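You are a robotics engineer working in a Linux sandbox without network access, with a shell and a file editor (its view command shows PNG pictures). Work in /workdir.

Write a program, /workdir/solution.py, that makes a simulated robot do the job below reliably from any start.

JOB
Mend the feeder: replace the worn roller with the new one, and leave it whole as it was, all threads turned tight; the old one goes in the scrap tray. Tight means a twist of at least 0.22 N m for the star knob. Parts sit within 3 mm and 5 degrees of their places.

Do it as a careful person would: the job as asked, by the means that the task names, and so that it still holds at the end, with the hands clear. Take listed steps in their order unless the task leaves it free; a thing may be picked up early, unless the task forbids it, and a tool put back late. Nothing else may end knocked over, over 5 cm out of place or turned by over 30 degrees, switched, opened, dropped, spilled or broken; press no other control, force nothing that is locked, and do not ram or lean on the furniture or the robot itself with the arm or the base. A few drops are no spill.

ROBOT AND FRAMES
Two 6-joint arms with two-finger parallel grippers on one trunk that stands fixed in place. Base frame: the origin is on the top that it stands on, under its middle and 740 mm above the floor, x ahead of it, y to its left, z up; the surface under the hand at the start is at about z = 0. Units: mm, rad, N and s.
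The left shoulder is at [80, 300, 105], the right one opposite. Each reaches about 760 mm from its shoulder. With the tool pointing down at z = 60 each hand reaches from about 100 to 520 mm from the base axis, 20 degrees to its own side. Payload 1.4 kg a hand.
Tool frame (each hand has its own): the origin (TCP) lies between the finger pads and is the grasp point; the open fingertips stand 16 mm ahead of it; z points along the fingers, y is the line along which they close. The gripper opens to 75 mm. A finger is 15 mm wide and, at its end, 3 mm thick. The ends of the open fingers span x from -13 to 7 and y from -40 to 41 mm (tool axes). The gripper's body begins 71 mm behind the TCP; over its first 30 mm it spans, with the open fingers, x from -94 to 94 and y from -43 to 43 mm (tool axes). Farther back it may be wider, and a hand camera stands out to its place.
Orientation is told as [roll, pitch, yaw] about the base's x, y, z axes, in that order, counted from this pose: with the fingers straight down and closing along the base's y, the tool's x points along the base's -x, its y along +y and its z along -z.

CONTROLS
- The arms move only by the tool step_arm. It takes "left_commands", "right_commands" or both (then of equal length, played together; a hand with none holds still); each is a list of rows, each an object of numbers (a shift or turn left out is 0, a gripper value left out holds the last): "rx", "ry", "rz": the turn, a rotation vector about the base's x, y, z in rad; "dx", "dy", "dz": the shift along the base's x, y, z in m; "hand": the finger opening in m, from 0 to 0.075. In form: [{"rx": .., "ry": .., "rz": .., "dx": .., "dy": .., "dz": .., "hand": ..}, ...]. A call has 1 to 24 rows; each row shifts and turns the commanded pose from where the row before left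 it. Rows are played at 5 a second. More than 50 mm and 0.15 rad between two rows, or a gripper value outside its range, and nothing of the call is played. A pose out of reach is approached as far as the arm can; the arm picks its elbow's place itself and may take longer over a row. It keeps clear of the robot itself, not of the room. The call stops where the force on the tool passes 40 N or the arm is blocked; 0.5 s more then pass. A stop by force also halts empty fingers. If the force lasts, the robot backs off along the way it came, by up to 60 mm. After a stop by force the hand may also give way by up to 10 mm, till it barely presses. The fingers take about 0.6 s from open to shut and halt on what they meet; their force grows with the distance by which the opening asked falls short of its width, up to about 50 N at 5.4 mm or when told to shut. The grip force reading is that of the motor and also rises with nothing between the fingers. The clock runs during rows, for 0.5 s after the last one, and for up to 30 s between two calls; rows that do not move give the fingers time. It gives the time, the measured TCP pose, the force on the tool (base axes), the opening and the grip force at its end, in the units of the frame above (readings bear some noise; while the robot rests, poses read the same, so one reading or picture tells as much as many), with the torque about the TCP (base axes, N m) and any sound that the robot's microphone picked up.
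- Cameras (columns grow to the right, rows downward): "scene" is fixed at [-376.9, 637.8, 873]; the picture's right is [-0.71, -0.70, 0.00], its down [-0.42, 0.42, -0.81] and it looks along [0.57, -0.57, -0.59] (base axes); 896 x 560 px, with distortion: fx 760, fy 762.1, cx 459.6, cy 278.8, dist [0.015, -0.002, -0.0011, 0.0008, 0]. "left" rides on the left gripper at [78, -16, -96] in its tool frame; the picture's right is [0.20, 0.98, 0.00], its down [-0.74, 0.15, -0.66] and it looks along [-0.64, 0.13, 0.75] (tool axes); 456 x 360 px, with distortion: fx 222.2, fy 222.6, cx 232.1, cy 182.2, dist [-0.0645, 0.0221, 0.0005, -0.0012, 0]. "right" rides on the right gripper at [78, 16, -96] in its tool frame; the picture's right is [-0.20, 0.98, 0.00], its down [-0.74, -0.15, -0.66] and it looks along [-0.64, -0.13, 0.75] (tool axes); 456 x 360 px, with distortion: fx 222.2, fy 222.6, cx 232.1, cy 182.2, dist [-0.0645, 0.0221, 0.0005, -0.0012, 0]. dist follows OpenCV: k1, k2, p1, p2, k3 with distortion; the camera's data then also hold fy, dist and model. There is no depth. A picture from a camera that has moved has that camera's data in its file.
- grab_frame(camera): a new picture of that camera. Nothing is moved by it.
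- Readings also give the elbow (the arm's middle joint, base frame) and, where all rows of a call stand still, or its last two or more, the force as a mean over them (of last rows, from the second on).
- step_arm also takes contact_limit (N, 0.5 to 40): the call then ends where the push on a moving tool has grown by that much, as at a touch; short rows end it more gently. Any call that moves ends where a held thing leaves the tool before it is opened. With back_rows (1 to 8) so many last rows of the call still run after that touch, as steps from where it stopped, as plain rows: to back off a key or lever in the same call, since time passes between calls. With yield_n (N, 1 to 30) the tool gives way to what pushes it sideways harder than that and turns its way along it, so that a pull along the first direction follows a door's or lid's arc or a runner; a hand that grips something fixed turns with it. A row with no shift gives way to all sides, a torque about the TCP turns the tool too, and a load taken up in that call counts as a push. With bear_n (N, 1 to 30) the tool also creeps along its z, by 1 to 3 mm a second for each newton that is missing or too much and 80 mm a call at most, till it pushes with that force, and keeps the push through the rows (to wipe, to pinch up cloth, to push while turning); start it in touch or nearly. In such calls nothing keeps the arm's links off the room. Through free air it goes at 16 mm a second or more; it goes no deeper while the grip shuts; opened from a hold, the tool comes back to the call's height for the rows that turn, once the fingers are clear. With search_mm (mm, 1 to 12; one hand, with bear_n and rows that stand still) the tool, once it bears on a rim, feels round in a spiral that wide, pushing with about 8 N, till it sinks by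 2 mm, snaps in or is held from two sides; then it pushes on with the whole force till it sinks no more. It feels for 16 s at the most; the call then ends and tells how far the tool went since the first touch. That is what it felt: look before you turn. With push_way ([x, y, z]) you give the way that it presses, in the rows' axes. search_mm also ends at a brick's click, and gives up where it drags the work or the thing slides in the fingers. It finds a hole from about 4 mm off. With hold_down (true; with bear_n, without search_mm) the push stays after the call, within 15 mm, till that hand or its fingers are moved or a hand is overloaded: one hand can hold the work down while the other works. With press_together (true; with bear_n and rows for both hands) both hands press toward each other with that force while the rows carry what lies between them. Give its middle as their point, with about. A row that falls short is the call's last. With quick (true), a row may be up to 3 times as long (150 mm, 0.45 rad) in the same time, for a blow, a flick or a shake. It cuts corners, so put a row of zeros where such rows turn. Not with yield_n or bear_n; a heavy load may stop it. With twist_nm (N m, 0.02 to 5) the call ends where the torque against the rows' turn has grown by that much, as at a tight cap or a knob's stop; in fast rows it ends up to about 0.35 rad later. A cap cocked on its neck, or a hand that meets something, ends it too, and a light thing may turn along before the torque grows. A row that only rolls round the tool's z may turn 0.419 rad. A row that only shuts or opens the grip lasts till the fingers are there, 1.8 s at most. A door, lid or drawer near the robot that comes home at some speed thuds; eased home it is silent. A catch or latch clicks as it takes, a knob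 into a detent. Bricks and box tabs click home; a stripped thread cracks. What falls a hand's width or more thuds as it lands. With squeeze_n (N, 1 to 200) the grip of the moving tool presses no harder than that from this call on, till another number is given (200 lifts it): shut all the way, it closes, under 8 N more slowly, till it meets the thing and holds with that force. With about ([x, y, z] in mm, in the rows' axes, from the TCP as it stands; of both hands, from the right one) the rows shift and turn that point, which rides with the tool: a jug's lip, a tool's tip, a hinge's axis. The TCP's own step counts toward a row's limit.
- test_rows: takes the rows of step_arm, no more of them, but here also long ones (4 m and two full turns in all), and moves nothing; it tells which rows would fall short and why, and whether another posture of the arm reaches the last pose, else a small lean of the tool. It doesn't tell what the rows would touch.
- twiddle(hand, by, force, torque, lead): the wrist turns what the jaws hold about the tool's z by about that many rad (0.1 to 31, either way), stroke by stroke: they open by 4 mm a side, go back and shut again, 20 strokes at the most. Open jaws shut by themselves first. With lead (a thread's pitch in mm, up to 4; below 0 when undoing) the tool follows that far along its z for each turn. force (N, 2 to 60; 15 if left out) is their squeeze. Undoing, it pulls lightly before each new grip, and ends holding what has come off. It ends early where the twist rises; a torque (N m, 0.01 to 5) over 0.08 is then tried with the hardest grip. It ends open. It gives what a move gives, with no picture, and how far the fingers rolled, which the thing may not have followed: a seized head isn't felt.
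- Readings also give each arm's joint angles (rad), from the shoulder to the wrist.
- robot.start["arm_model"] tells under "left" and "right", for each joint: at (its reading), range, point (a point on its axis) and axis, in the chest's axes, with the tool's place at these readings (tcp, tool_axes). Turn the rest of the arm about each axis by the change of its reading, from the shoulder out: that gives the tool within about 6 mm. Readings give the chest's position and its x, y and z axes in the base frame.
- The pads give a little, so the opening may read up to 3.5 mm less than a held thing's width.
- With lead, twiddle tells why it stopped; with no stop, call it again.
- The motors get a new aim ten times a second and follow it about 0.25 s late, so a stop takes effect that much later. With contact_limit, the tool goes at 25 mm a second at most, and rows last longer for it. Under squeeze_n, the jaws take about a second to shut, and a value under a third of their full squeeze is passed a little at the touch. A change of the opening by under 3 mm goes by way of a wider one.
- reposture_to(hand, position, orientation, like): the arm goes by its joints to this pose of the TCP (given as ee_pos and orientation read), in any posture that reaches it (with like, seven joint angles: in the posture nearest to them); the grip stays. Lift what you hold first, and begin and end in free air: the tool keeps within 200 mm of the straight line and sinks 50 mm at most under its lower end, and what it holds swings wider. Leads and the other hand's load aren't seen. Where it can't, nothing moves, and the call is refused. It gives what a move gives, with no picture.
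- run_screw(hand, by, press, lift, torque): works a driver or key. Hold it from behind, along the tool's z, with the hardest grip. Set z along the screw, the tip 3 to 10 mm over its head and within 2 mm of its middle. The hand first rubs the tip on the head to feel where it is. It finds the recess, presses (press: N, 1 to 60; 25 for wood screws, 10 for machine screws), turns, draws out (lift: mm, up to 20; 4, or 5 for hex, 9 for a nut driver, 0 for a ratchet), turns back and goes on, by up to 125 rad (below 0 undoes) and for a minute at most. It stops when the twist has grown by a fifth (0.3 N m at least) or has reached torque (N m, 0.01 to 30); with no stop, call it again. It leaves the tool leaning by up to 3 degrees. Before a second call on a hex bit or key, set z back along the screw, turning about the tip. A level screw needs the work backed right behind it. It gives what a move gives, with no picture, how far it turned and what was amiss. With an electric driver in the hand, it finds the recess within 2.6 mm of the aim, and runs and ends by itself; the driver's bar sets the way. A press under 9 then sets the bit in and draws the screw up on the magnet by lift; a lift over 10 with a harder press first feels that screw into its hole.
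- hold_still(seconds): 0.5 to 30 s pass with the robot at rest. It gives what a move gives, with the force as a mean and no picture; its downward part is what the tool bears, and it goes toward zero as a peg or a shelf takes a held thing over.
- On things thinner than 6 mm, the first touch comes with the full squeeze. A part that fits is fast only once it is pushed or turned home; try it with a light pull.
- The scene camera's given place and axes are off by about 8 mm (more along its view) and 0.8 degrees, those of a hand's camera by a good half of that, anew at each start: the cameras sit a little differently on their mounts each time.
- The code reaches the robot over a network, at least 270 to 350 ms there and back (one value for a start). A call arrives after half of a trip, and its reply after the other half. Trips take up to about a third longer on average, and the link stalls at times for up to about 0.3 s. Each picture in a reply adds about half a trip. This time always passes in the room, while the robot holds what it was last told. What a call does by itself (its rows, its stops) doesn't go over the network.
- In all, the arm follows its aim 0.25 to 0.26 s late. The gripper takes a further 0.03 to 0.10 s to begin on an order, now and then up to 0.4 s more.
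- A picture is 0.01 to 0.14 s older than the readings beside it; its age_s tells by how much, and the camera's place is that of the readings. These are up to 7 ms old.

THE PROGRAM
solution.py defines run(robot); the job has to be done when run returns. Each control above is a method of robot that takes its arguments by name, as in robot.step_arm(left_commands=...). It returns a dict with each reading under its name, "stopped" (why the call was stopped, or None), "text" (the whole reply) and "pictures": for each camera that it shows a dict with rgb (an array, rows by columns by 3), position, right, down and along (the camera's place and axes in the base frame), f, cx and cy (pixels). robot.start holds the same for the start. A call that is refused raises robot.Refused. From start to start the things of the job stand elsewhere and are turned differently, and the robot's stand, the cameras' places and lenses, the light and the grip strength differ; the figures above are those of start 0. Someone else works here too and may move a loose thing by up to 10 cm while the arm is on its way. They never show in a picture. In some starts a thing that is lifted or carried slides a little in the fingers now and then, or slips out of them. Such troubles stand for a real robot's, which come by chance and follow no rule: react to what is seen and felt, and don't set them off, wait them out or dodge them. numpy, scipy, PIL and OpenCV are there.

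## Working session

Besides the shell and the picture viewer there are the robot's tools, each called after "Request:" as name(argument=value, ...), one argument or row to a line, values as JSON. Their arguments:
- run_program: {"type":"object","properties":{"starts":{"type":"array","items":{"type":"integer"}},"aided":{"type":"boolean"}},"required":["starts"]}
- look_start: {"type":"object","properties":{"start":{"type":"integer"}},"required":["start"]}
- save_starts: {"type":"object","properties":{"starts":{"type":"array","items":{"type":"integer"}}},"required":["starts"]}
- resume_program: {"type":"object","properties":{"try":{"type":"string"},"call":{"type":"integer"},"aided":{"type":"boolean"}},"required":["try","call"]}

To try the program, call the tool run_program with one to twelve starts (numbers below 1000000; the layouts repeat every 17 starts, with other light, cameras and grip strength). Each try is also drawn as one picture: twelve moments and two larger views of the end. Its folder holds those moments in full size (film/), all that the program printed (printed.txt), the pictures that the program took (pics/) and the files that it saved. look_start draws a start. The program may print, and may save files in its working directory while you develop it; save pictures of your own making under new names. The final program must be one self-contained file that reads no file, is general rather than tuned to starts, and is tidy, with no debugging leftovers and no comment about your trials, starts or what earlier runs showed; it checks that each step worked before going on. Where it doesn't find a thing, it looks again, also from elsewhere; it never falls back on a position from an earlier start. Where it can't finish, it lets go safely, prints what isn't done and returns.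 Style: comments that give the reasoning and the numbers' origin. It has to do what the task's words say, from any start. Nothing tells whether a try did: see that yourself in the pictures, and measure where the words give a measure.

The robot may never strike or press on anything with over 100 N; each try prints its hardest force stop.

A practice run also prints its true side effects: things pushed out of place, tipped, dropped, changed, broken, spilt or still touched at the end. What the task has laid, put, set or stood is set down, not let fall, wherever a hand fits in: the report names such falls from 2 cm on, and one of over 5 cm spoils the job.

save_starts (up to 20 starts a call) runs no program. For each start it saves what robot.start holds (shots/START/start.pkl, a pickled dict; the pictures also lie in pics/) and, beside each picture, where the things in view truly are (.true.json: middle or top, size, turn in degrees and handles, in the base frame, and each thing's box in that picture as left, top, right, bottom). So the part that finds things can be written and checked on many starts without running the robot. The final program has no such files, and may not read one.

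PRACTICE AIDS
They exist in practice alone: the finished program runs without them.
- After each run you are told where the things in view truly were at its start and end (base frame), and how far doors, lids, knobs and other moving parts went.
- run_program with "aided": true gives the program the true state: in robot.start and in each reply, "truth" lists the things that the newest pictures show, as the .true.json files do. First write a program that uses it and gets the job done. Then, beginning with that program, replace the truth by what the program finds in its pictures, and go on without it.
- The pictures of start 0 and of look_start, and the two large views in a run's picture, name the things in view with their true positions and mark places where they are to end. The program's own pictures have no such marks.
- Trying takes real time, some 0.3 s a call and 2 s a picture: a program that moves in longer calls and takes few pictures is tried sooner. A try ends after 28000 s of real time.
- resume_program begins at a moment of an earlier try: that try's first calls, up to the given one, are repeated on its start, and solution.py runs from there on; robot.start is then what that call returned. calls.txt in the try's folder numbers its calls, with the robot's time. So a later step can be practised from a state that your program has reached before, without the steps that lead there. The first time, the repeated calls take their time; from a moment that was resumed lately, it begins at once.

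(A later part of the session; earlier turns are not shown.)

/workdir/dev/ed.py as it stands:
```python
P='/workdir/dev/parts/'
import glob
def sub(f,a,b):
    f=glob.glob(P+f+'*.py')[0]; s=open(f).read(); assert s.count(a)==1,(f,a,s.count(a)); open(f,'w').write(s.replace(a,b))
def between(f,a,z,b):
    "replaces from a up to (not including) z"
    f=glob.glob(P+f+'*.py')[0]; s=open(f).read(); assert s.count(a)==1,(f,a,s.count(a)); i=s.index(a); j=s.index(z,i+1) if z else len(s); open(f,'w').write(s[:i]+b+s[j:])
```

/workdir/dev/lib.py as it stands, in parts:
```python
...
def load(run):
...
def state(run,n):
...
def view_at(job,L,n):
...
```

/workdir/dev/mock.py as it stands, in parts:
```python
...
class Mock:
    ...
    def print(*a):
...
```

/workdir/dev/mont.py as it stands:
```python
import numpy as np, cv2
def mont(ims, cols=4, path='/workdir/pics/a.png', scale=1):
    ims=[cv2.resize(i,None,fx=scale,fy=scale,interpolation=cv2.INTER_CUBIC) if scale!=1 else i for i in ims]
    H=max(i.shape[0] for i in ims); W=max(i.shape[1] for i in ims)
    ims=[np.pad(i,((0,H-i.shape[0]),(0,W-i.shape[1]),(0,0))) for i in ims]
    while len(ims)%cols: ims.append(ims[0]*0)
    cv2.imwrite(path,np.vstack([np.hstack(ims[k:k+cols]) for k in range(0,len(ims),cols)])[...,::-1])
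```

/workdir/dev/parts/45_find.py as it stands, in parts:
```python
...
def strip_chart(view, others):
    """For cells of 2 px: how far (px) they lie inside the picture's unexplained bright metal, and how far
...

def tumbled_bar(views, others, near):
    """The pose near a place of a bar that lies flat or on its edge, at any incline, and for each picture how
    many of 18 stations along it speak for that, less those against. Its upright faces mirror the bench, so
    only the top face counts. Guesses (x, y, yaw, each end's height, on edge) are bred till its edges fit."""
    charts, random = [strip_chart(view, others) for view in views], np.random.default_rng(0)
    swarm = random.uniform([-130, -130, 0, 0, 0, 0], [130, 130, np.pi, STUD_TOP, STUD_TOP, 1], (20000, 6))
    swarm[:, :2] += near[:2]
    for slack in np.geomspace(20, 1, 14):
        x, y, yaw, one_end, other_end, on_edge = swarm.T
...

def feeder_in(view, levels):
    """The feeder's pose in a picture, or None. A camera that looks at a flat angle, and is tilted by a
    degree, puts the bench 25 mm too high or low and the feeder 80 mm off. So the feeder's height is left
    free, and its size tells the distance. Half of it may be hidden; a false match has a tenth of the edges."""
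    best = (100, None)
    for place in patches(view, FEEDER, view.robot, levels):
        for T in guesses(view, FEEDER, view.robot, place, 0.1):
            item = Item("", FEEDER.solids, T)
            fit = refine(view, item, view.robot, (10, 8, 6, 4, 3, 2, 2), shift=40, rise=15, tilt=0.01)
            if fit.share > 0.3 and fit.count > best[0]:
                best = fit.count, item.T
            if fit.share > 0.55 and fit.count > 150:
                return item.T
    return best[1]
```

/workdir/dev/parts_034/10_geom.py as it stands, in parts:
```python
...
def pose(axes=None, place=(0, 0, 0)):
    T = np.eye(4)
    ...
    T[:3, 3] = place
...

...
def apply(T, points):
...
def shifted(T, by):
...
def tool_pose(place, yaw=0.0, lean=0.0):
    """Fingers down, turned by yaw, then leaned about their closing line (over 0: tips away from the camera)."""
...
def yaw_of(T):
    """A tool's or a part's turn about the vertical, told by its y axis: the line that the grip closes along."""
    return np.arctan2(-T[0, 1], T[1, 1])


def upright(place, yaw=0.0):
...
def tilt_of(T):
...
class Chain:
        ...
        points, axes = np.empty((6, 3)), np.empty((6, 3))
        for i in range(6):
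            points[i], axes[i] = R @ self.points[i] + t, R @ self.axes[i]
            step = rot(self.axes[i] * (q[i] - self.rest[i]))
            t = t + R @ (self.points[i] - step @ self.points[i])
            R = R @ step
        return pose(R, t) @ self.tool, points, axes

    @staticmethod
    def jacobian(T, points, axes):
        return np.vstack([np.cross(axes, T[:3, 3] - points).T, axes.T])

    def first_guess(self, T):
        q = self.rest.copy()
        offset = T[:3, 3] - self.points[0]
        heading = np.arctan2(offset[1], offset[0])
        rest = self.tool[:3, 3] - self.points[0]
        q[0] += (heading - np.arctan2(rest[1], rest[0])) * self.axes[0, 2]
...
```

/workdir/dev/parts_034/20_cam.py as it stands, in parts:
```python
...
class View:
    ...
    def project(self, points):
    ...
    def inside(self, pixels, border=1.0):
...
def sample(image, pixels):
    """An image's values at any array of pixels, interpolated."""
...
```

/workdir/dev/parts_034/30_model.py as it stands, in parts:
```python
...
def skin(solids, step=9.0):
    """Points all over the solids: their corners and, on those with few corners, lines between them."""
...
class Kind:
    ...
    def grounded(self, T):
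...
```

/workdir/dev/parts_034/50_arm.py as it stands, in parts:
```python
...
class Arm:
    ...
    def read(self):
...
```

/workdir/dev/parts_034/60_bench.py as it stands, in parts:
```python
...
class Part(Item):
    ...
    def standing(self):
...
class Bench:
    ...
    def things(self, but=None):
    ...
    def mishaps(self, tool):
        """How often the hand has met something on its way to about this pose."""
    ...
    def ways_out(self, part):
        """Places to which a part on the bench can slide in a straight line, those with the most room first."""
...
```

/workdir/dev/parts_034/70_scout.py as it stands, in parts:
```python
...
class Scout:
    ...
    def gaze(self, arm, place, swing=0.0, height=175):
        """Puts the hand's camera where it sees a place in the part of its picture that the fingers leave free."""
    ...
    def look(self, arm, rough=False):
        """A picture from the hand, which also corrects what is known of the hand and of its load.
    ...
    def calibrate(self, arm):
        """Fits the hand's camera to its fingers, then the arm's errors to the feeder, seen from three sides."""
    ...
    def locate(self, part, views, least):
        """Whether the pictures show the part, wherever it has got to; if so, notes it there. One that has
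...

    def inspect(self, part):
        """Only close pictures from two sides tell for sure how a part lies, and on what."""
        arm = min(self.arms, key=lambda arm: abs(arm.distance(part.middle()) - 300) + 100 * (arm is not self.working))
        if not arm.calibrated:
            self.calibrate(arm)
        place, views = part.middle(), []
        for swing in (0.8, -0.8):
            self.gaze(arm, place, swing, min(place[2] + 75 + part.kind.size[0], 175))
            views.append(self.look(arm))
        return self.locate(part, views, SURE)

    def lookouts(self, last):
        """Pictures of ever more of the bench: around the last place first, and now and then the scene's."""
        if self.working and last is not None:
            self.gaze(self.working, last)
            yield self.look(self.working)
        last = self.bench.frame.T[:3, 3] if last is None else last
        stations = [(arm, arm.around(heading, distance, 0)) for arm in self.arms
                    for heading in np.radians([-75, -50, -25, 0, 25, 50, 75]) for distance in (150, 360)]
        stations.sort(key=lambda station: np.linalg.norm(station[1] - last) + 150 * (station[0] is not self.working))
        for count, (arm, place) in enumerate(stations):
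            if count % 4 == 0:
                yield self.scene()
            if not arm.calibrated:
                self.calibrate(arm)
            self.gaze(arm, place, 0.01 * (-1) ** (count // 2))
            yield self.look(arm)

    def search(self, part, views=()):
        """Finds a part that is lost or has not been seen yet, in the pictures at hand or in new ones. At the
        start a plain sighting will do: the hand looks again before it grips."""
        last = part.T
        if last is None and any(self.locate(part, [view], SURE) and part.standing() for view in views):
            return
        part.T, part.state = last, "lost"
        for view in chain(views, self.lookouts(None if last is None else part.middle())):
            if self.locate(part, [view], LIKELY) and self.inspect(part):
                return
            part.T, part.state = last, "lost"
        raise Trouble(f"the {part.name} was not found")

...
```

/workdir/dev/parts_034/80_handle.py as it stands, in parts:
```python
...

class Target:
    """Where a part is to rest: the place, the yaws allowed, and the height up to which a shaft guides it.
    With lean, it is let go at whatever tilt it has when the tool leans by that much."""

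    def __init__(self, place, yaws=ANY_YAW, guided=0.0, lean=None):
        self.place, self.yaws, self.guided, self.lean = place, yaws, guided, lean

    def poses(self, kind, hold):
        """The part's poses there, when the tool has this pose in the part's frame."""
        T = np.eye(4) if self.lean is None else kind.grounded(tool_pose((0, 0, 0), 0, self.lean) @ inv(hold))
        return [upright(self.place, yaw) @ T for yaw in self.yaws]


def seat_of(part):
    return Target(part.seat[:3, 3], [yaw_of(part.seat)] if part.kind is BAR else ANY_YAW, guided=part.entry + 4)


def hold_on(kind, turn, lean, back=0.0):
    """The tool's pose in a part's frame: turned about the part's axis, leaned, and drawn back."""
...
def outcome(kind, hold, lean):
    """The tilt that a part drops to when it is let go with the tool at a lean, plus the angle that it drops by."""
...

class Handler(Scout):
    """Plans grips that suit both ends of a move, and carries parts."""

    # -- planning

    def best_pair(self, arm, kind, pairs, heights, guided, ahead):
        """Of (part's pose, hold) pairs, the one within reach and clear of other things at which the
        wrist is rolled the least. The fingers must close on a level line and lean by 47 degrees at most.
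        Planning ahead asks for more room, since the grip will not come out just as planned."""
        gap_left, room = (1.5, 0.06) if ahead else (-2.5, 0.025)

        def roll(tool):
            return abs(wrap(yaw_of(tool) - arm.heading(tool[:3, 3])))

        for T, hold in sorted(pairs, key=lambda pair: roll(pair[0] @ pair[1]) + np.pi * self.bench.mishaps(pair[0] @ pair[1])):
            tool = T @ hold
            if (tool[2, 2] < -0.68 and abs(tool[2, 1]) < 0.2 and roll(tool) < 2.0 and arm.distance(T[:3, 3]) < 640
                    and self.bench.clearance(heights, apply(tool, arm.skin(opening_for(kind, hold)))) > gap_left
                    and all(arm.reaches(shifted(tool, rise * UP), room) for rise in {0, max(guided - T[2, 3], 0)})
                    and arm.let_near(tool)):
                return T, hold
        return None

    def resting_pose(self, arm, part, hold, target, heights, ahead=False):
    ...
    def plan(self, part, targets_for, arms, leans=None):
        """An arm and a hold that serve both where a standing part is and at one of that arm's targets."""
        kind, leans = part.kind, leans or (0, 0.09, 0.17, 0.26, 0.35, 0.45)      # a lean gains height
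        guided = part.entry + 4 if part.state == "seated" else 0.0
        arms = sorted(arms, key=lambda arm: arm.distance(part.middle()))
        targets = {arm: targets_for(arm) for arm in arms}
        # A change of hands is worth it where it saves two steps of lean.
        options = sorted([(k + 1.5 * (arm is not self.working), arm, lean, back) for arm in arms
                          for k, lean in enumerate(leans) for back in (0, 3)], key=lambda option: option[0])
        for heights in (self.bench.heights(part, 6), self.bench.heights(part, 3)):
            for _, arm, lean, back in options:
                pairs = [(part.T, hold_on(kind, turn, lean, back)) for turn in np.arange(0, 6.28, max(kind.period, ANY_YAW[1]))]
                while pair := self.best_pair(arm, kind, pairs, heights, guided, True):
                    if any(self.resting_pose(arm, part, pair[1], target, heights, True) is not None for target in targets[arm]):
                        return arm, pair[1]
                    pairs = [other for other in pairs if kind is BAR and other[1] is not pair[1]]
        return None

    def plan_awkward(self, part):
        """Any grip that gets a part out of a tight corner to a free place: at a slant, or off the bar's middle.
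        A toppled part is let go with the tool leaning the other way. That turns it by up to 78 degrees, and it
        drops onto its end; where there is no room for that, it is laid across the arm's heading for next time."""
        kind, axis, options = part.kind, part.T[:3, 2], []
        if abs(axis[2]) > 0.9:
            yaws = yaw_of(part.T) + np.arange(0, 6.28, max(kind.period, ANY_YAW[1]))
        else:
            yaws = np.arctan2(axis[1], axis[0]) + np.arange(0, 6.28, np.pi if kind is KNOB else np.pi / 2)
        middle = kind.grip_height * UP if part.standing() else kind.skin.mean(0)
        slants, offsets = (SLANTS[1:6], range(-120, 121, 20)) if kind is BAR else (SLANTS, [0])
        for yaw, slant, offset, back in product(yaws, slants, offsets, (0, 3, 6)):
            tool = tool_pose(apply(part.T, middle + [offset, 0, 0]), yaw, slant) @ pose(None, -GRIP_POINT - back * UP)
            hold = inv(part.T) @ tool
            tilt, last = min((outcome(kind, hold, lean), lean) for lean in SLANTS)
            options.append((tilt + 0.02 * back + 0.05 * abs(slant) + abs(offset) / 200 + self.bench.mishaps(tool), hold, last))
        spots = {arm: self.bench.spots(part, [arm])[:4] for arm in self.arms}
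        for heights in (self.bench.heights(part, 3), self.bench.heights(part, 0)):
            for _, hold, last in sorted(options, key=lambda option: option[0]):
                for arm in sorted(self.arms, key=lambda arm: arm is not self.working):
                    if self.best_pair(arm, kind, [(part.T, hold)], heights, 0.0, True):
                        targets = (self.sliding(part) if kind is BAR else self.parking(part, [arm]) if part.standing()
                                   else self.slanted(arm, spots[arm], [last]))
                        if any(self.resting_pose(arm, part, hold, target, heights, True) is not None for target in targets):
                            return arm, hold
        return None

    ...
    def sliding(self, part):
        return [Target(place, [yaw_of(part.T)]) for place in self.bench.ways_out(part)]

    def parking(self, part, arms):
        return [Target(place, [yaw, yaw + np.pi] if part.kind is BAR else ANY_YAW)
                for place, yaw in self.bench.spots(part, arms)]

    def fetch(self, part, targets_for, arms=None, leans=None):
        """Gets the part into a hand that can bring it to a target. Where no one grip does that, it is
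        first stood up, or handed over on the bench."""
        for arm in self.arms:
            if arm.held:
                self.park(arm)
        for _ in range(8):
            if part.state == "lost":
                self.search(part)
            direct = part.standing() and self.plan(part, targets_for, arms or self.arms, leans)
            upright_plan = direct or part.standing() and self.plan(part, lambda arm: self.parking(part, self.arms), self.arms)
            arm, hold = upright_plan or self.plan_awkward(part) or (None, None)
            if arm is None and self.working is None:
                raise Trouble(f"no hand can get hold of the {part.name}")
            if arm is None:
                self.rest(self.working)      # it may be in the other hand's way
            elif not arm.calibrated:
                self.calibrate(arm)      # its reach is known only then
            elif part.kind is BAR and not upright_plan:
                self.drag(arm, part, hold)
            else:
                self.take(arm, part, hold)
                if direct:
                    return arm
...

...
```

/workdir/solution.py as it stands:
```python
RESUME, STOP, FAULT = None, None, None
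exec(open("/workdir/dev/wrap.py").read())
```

View /workdir/pics/a.png

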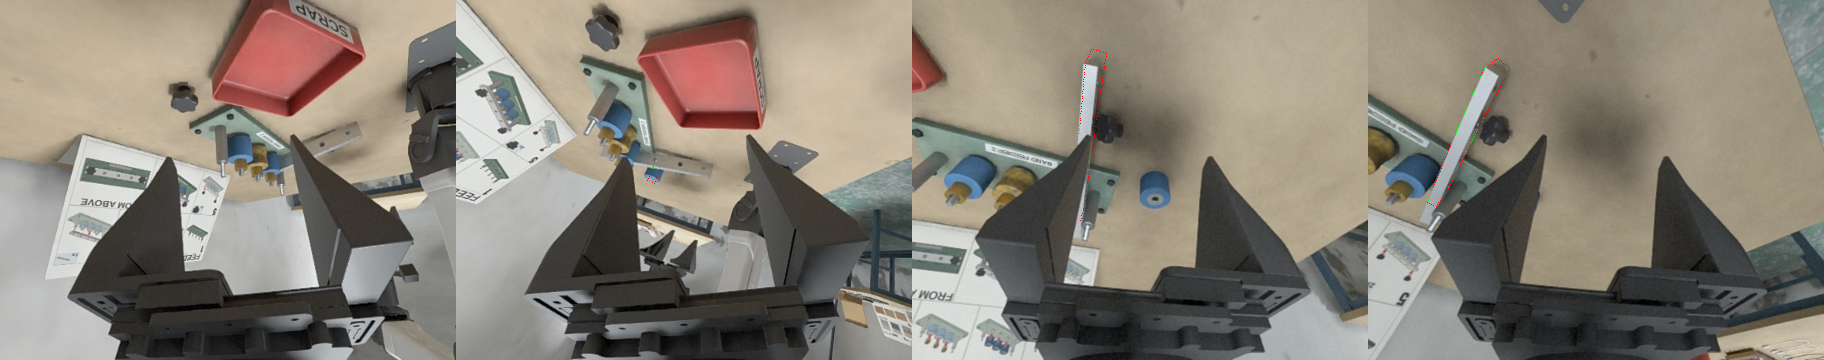

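```bash
cd /workdir/dev; python3 - <<'EOF'
exec(open('/workdir/dev/ed.py').read())
sub('10','''    """A tool's or a part's turn about the vertical, told by its y axis: the line that the grip closes along."""
    return np.arctan2(-T[0, 1], T[1, 1])''','''    """A tool's or a part's turn about the vertical, told by its y axis (the line that the grip closes along),
    or by its x axis where it lies on its side."""
    return np.arctan2(T[1, 0], T[0, 0]) if on_side(T) else np.arctan2(-T[0, 1], T[1, 1])


def on_side(T):
    return abs(T[2, 1]) > 0.68''')
between('45','def tumbled_bar(','def feeder_in(','''def tumbled_bar(views, others, last):
    """The pose, near its last one, of a bar that lies flat or on its edge at any incline, and for each picture
    how many of 18 stations along it speak for that, less those against. Its upright faces mirror the bench, so
    only the top face counts. Guesses (x, y, yaw, each end's height, on edge) are bred till its long edges fit."""
    charts, random = [strip_chart(view, others) for view in views], np.random.default_rng(0)
    swarm = np.r_[last[:2, 3], yaw_of(last), 0, 0, 0.5] + random.uniform(-1, 1, (30000, 6)) * [130, 130, 1.6, 14, 14, 0.5]
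    swarm[:, 3:5] **= 2      # up to 200 mm, but mostly low
    for slack in np.geomspace(20, 1, 16):
        x, y, yaw, one_end, other_end, on_edge = swarm.T
        width, thickness = np.where(on_edge[:, None] > 0.5, BAR.size[[2, 1]], BAR.size[[1, 2]]).T[..., None]
        incline = np.arcsin((other_end - one_end) / BAR.size[0])
        axes = Rotation.from_euler("ZY", np.column_stack([yaw, -incline])).as_matrix()
        top = np.column_stack([x, y, (one_end + other_end) / 2]) + axes[:, :, 2] * thickness
        across = (width / 2 + [-2, -2, 3, 3]) * [-1, 1, -1, 1]      # just inside and outside both edges
        points = (top[:, None, None] + np.linspace(-131, 131, 18)[:, None, None] * axes[:, None, None, :, 0]
                  + across[:, None, :, None] * axes[:, None, None, :, 1])
        votes = []
        for view, chart in zip(views, charts):
            pixels, distance = view.project(points), np.linalg.norm(points - view.T[:3, 3], axis=3)
            inward, depth = np.moveaxis(sample(chart, (pixels - 0.5) / 2), 3, 0)
            miss = np.maximum(inward * distance / view.K[0, 0] * [-1, -1, 1, 1], 0).sum(2)
            in_sight = (view.inside(pixels) & (depth > distance - 8)).all(2)
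            votes.append(((np.exp(-miss / slack) - 0.35) / 0.65 * in_sight).sum(1))
        order = np.argsort(-sum(votes))
        swarm = np.repeat(swarm[order[:150]], 20, axis=0)
        steps = random.normal(size=(3000, 7)) * random.random((3000, 1)) * slack * [1, 1, 0.006, 1.5, 1.5, 0.02, 3]
        swarm += steps[:, :6]
        swarm[:, :2] += steps[:, 6:] * np.column_stack([np.cos(swarm[:, 2]), np.sin(swarm[:, 2])])      # lengthwise
        swarm[:, 3:5] = np.clip(swarm[:, 3:5], 0, 200)
    best = order[0]
    T = pose(axes[best], top[best]) @ pose(rot([np.pi / 2 * (on_edge[best] > 0.5), 0, 0]), -UP * thickness[best] / 2)
    level = max(one_end[best], other_end[best]) < 7 and not on_side(T)      # nothing under it is that thin
    return upright([x[best], y[best], 0], yaw[best]) if level else T @ pose(None, -BAR.middle), np.array(votes)[:, best]


''')
between('70','    def inspect(self, part):','    def lookouts(','''    def pictures_of(self, part, places, swings, height=175):
        arm = min(self.arms, key=lambda arm: abs(arm.distance(part.middle()) - 300) + 100 * (arm is not self.working))
        if not arm.calibrated:
            self.calibrate(arm)
        for place, swing in product(places, swings):
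            self.gaze(arm, place, swing, height)
            yield self.look(arm)

    def inspect(self, part):
        """Only close pictures from two sides tell for sure how a part lies, and on what."""
        place = part.middle()
        views = list(self.pictures_of(part, [place], (0.8, -0.8), min(place[2] + 75 + part.kind.size[0], 175)))
        return self.locate(part, views, SURE)

    def inspect_bar(self, bar):
        """A bar that has fallen may lean on something or stand on its edge. That takes pictures from all round:
        of where it fell, and then of both halves of what those show."""
        last, views = bar.T, list(self.pictures_of(bar, [bar.middle()], (1.2, 0, -1.2)))
        if self.locate(bar, views, SURE) and bar.state == "seated":
            return True
        bar.T, bar.state = last, "lost"
        T, _ = tumbled_bar(views, self.bench.things(), last)
        views += self.pictures_of(bar, apply(T, [[-80, 0, 0], [80, 0, 0]]), (-0.8, 0.8))
        T, votes = tumbled_bar(views, self.bench.things(), pose(last[:3, :3], T[:3, 3]))
        if (votes > 5).sum() >= 3:
            bar.T, bar.state = T, "loose"
        return bar.state == "loose"

''')
sub('70','''        part.T, part.state = last, "lost"
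        for view in chain(''','''        part.T, part.state = last, "lost"
        if part.kind is BAR and (part.fallen or not part.standing()) and self.inspect_bar(part):
            return
        for view in chain(''')

between('80','class Target:','def seat_of(','''class Target:
    """Where a part is to rest: the place, the yaws allowed, and the height up to which a shaft guides it. With
    tilt, it is let go tilted by that much; with lean, at whatever tilt it has when the tool leans by that much."""

    def __init__(self, place, yaws=ANY_YAW, guided=0.0, tilt=0.0, lean=None):
        self.place, self.yaws, self.guided, self.tilt, self.lean = place, yaws, guided, tilt, lean

    def poses(self, kind, hold):
        """The part's poses there, when the tool has this pose in the part's frame."""
        T = pose(rot([self.tilt, 0, 0])) if self.lean is None else tool_pose((0, 0, 0), 0, self.lean) @ inv(hold)
        T = kind.grounded(T) if tilt_of(T) else T
        return [upright(self.place, yaw) @ T for yaw in self.yaws]


''')
sub('80','''class Handler(Scout):''','''def odd_holds(part):
    """(cost, hold) for the grips on a part at any slant, and on the bar also away from its middle."""
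    kind, axis = part.kind, part.T[:3, 2]
    if kind is BAR:
        upper_side = pose(rot([-np.pi / 2, 0, 0]), [0, 2, 7]) if on_side(part.T) else np.eye(4)
        return [(0.02 * back + 0.05 * abs(slant) + abs(x) / 200, shifted(upper_side, [x, 0, 0]) @ hold_on(BAR, turn, slant, back))
                for x, turn, slant, back in product(range(-120, 121, 20), (0, np.pi), SLANTS[1:6], (0, 3))]
    if abs(axis[2]) > 0.9:
        yaws = yaw_of(part.T) + np.arange(0, 6.28, max(kind.period, ANY_YAW[1]))
    else:
        yaws = np.arctan2(axis[1], axis[0]) + np.arange(0, 6.28, np.pi if kind is KNOB else np.pi / 2)
    middle = apply(part.T, kind.grip_height * UP if part.standing() else kind.skin.mean(0))
    return [(0.02 * back + 0.05 * abs(slant), inv(part.T) @ tool_pose(middle, yaw, slant) @ pose(None, -GRIP_POINT - back * UP))
            for yaw, slant, back in product(yaws, SLANTS, (0, 3, 6))]


def balanced(hold):
    """Whether a part can be lifted in a hold. The pads let the bar tip from 0.3 N m on; 60 mm off its middle make 0.18."""
    return abs(apply(hold, GRIP_POINT)[0]) < 61


class Handler(Scout):''')
sub('80','''            if (tool[2, 2] < -0.68 and abs(tool[2, 1]) < 0.2 and roll(tool) < 2.0 and arm.distance(T[:3, 3]) < 640
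''','''            if (tool[2, 2] < -0.68 and (abs(tool[2, 1]) < 0.2 or kind is BAR) and roll(tool) < 2.0 and arm.distance(T[:3, 3]) < 640
''')
sub('80','''                while pair := self.best_pair(arm, kind, pairs, heights, guided, True):
                    if any(self.resting_pose(arm, part, pair[1], target, heights, True) is not None for target in targets[arm]):
                        return arm, pair[1]
                    pairs = [other for other in pairs if kind is BAR and other[1] is not pair[1]]
''','''                # The bar's two holds differ in where it can go without being swung round; the others' are all alike.
                groups = [[pair] for pair in pairs] if kind is BAR else [pairs]
                pairs = [self.best_pair(arm, kind, group, heights, guided, True) for group in groups]
                for target, (_, hold) in product(targets[arm], filter(None, pairs)):
                    if self.resting_pose(arm, part, hold, target, heights, True) is not None:
                        return arm, hold
''')
between('80','''        kind, axis, options = part.kind, part.T[:3, 2], []''','''    @staticmethod
    def slanted(''','''        kind, options = part.kind, []
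        for cost, hold in odd_holds(part):
            tilt, last = min((outcome(kind, hold, lean), lean) for lean in SLANTS)
            options.append((cost + tilt * (kind is not BAR) + self.bench.mishaps(part.T @ hold), hold, last))
        spots = {arm: self.bench.spots(part, [arm])[:4] for arm in self.arms}
        for heights in (self.bench.heights(part, 3), self.bench.heights(part, 0)):
            for _, hold, last in sorted(options, key=lambda option: option[0]):
                for arm in sorted(self.arms, key=lambda arm: arm is not self.working):
                    if self.best_pair(arm, kind, [(part.T, hold)], heights, 0.0, True):
                        targets = (self.sliding(part) if not balanced(hold) else
                                   self.parking(part, [arm]) if part.standing() or kind is BAR else
                                   self.slanted(arm, spots[arm], [last]))
                        if any(self.resting_pose(arm, part, hold, target, heights, True) is not None for target in targets):
                            return arm, hold
        return None

''')
between('80','    def parking(self, part, arms):','    def fetch(','''    def parking(self, part, arms):
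        """A bar on its edge topples once it leans by 24 degrees, so it is let go at 38."""
        spots = self.bench.spots(part, arms)
        if part.kind is not BAR:
            return [Target(place) for place, _ in spots]
        tilts = np.radians([90 - 38, 90 + 38]) if on_side(part.T) else [0.0]
        return [Target(place, [yaw + turn], tilt=tilt) for turn in (0, np.pi) for place, yaw in spots for tilt in tilts]

''')
sub('80','elif part.kind is BAR and not upright_plan:','elif not balanced(hold):')
sub('80','''        return [Target(place, [yaw_of(part.T)]) for place in self.bench.ways_out(part)]''',
'''        return [Target(place, [yaw_of(part.T)], tilt=np.pi / 2 * on_side(part.T)) for place in self.bench.ways_out(part)]''')
EOF
cat > t_bar2.py <<'EOF'
exec(open('lib.py').read())
L=load('035_start53'); job=state('035_start53',79); bar=job.bench.bar; bar.state='lost'
T0=pose(rot(np.radians(7)*UP)@rot([0,-np.radians(6.4),0])@rot([np.pi/2,0,0]),[307,388,31])@pose(None,-BAR.middle)
T0=job.bench.frame.T@inv(upright([370,300,0],0))@T0; print('true',apply(T0,BAR.middle),T0[:3,0])
for ns in ((93,98),(96,98),(100,108),(98,104),(93,96,98,104),(113,117),(93,96,98,100,104,108,117)):
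    vs=[view_at(job,L,n) for n in ns]; t=time.time()
    T,votes=tumbled_bar(vs,job.bench.things(bar),upright([293,442,0.],0.2))
    print(ns,votes.round(1),apply(T,BAR.middle)-apply(T0,BAR.middle),T[:3,0],T[:3,1],'%.1fs'%(time.time()-t))
EOF
python3 t_bar2.py; grep -n "def drop" -A45 mock.py | head -120
```

```text
true [305.91 386.91  31.  ] [0.99 0.13 0.11]
(93, 98) [ 8.  16.5] [-4.87 -0.09 -2.19] [0.99 0.12 0.08] [-0.08 -0.01  1.  ] 2.7s
(96, 98) [ 8.  16.5] [-3.91  0.7  -3.79] [0.99 0.12 0.08] [-0.08 -0.01  1.  ] 3.0s
(100, 108) [13.6 -3. ] [ 79.54 -38.77  69.2 ] [ 0.48  0.59 -0.65] [0.41 0.5  0.76] 4.0s
(98, 104) [16.5  5. ] [-4.47  0.3  -2.78] [0.99 0.12 0.08] [-0.08 -0.01  1.  ] 3.7s
(93, 96, 98, 104) [ 8.   8.  16.5  5. ] [-3.78  0.41 -3.75] [0.99 0.12 0.08] [-0.08 -0.01  1.  ] 7.0s
(113, 117) [13.9 13.6] [-4.    0.09 -0.66] [0.99 0.12 0.11] [-0.11 -0.01  0.99] 4.1s
(93, 96, 98, 100, 104, 108, 117) [ 8.   8.  15.1  5.5  5.   5.1 14. ] [-4.52  0.08 -1.24] [0.99 0.11 0.1 ] [-0.1  -0.01  0.99] 8.2s
```

```bash
cd /workdir; ls; ls dev dev/parts; wc -l dev/parts/*; cat dev/wrap.py
```

```text
dev
pics
runs
shots
solution.py
start0
dev:
Ts.pkl
Ts2.pkl
__pycache__
build.py
dev.sh
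ed.py
fits.pkl
head.txt
lib.py
many.sh
many2.sh
mock.py
mont.py
parts
parts_013
parts_014
parts_015
parts_016
parts_018
parts_024
parts_026
parts_032
parts_034
replay.py
spy.py
t_b.py
t_ba.py
t_ba2.py
t_bar.py
t_bar2.py
t_bar3.py
t_bc.py
t_cmd.py
t_col.py
t_crop.py
t_err.py
t_err2.py
t_find.py
t_find2.py
t_fing.py
t_fit.py
t_held.py
t_lay.py
t_loc.py
t_m2.py
t_model.py
t_mount.py
t_play.py
t_play2.py
t_reach.py
t_reach2.py
t_rect.py
t_refit.py
t_self.py
t_show.py
t_steer.py
t_steer2.py
t_tray.py
t_tray4.py
t_tray5.py
t_tray6.py
t_tri.py
t_trk.py
t_truth.py
t_v1.py
t_z.py
wrap.py
xlib.py
xlib2.py
xlib3.py

dev/parts:
10_geom.py
20_cam.py
30_model.py
40_fit.py
45_find.py
50_arm.py
60_bench.py
70_scout.py
80_handle.py
85_knob.py
90_job.py
   138 dev/parts/10_geom.py
   101 dev/parts/20_cam.py
   172 dev/parts/30_model.py
   231 dev/parts/40_fit.py
   184 dev/parts/45_find.py
   302 dev/parts/50_arm.py
   210 dev/parts/60_bench.py
   322 dev/parts/70_scout.py
   369 dev/parts/80_handle.py
   191 dev/parts/85_knob.py
   151 dev/parts/90_job.py
  2371 total
# development wrapper: runs the parts with tracing and logs.  solution.py:  RESUME=None; exec(open('/workdir/dev/wrap.py').read())
import sys,types,glob,time,pickle,builtins,traceback,os
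S=types.ModuleType('sol'); sys.modules['sol']=S; G=S.__dict__
for _f in sorted(glob.glob('/workdir/dev/parts/*.py')): exec(compile(open(_f).read(),_f,'exec'),G)
G['time']=time; exec(open('/workdir/dev/spy.py').read(),G)
np=S.np; np.set_printoptions(precision=2,suppress=True,linewidth=200)
KINDS={n:v for n,v in G.items() if isinstance(v,S.Kind)}
SHARED={**KINDS,**{n+'.solids':k.solids for n,k in KINDS.items()},'FRAME':S.FRAME}
class Rec:
    def __init__(s,robot): s.r=robot; s.Refused=robot.Refused; s.start=robot.start; s.n=0; s.t=robot.start.get('t',0); s.log=open('log.pkl','wb'); s.truth=robot.start.get('truth'); s.fault=None
    def put(s,**e): pickle.dump(dict(e,n=s.n,t=s.t),s.log); s.log.flush()
    def __getattr__(s,name):
        def f(**k):
            if name=='step_arm' and s.fault: 
                r=s.fault(k)
                if r: return r
            r=getattr(s.r,name)(**k); s.n+=1; s.t=r.get('t',s.t); s.truth=r.get('truth',s.truth)
            s.put(what='call',name=name,args=k,reply={a:b for a,b in r.items() if a!='pictures' or name=='grab_frame'})
            if r.get('stopped'): G['print']('   STOP',r['stopped'])
            snd=[l for l in r.get('text','').split('\n') if 'sound' in l.lower() or 'heard' in l.lower()]
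            if snd: G['print']('   SOUND',snd)
            return r
        return f
def kname(k): return next(n for n,v in KINDS.items() if v is k)
def run(robot):
    rec=Rec(robot); out=open('trace.txt','w')
    def pr(*a):
        line=f'{rec.t:.0f} #{rec.n} '+' '.join(map(str,a)); out.write(line+'\n'); out.flush()
        if not str(a[0]).startswith(' '): builtins.print(line)
    G['print']=pr; SHARED['robot']=rec
    rec.put(what='start',start=robot.start)
    _look=S.Scout.look
    def look(self,arm,rough=False):
        before=arm.true(); v=_look(self,arm,rough); sh,tu=S.gap(before,arm.true())
        rec.put(what='look',side=arm.side,T=v.T,fixed=v.fixed,tool=arm.true(),mount=arm.mount,width=arm.width(),errors=arm.errors,frame=self.bench.frame.T,held=arm.held and arm.held.name,in_hand=arm.in_hand,
                parts=[(p.name,kname(p.kind),p.state,p.T) for p in self.bench.parts])
        pr('     look',arm.side,'fixed' if v.fixed else 'NOT FIXED','%.2f/%d'%G.get('last_fit',(0,0)),'moved',sh.round(1),np.degrees(tu).round(1),
           *(['held %.2f'%G.get('held_fit',-1),S.twist_of(arm.in_hand@S.inv(arm.taken_as),S.GRIP_POINT)*[1,1,1,57,57,57]] if arm.held else []))
        return v
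    S.Scout.look=look
    _align=S.align
    def align(*a,**k):
        f=_align(*a,**k)
        if k.get('camera'): G['last_fit']=(f.share,f.count)
        if a[1] and a[1][0].name=='held' and len(a[5])==5: G['held_fit']=f.share
        return f
    G['align']=align
    ids={id(v):n for n,v in SHARED.items()}
    class Pk(pickle.Pickler):
        def persistent_id(s,o): return ids.get(id(o))
    class Un(pickle.Unpickler):
        def persistent_load(s,n): return SHARED[n]
    _see=S.Job.see_through; NOW={}
    if FAULT:
        rng=np.random.default_rng(int(abs(robot.start['left_ee_pos'][0]*1000+robot.start['right_ee_pos'][1]*77))+FAULT.get('seed',0))
        todo=FAULT.get('at') or {int(k):(rng.uniform(12,60) if rng.random()<FAULT.get('low',0.6) else rng.uniform(60,220)) for k in rng.choice(FAULT.get('of',range(10)),FAULT.get('drops',0),replace=False)}
        pr('  FAULTS',todo)
        def fault(k):
            job=NOW.get('job'); arm=job and job.holder()
            if not arm or NOW['k'] not in todo or arm.side+'_commands' not in k: return None
            rows=k[arm.side+'_commands']
            for j,row in enumerate(rows):
                todo[NOW['k']]-=1000*np.linalg.norm([row['dx'],row['dy'],row['dz']])
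                if todo[NOW['k']]<0:
                    del todo[NOW['k']]; w=arm.width(); rec.fault=None
                    r=rec.step_arm(**{**k,arm.side+'_commands':rows[:j+1]})
                    rec.step_arm(**{arm.side+'_commands':[{'hand':min(w+14,75)/1000}]})
                    pr('INJECTED drop of',arm.held.name,'at',r[arm.side+'_ee_pos'])
                    rec.step_arm(**{arm.side+'_commands':[{}]*2})
                    r=rec.step_arm(**{arm.side+'_commands':[{'hand':0.0}]}); rec.fault=fault
                    return dict(r,stopped='the held thing left the tool')
        rec.fault=fault
        if FAULT.get('jam'):
            _push=S.Handler.push_to; left=[1]
            def push(self,arm,T,z,beyond):
                if arm.held.kind is S.ROLLER and z<30 and left:
                    left.pop(); turn=(arm.chain.rates(arm.joints())@np.array([0,0,0,-1,-1,0])*FAULT['jam'])[3:]
                    T=S.twist_pose(np.r_[0,0,0,turn],T[:3,3]+40*S.UP)@T; pr('INJECTED tilt',np.degrees(turn))
                return _push(self,arm,T,z,beyond)
            S.Handler.push_to=push
    def see(self,step,*parts):
        if step.__name__ in('take_off','scrap','put_on'):
            if id(self.first_views) not in ids: pickle.dump(self.first_views,open('first.pkl','wb')); ids[id(self.first_views)]='first'
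            k=[s[1:] for s in _steps(self)].index((step,*parts)); NOW.update(job=self,k=k); Pk(open(f'state_{rec.n}.pkl','wb')).dump((k,self.__dict__)); pr('  STATE',k,'call',rec.n)
        return _see(self,step,*parts)
    _steps=S.Job.steps; S.Job.see_through=see
    if RESUME:
        SHARED['first']=pickle.load(open(os.path.dirname(RESUME)+'/first.pkl','rb'))
        k,d=Un(open(RESUME,'rb')).load()
        if 'left_ee_pos' in robot.start and robot.start['t']>d['link'].reading['t']+2:
            d['link'].reading=robot.start
            for a in d['arms']: a.aim=a.read(); a.command=a.read()
        for n,v in S.Bench([a.foot for a in d['arms']]).__dict__.items(): d['bench'].__dict__.setdefault(n,v)
        S.Job.__init__=lambda self,robot: self.__dict__.update(d); S.Job.survey=lambda self:None; S.Job.steps=lambda self:_steps(self)[k:STOP]
    t=time.time()
    try: S.run(rec)
    except Exception: pr(traceback.format_exc())
    pr('END real %.0f cpu %.0f'%(time.time()-t,time.process_time()))
```

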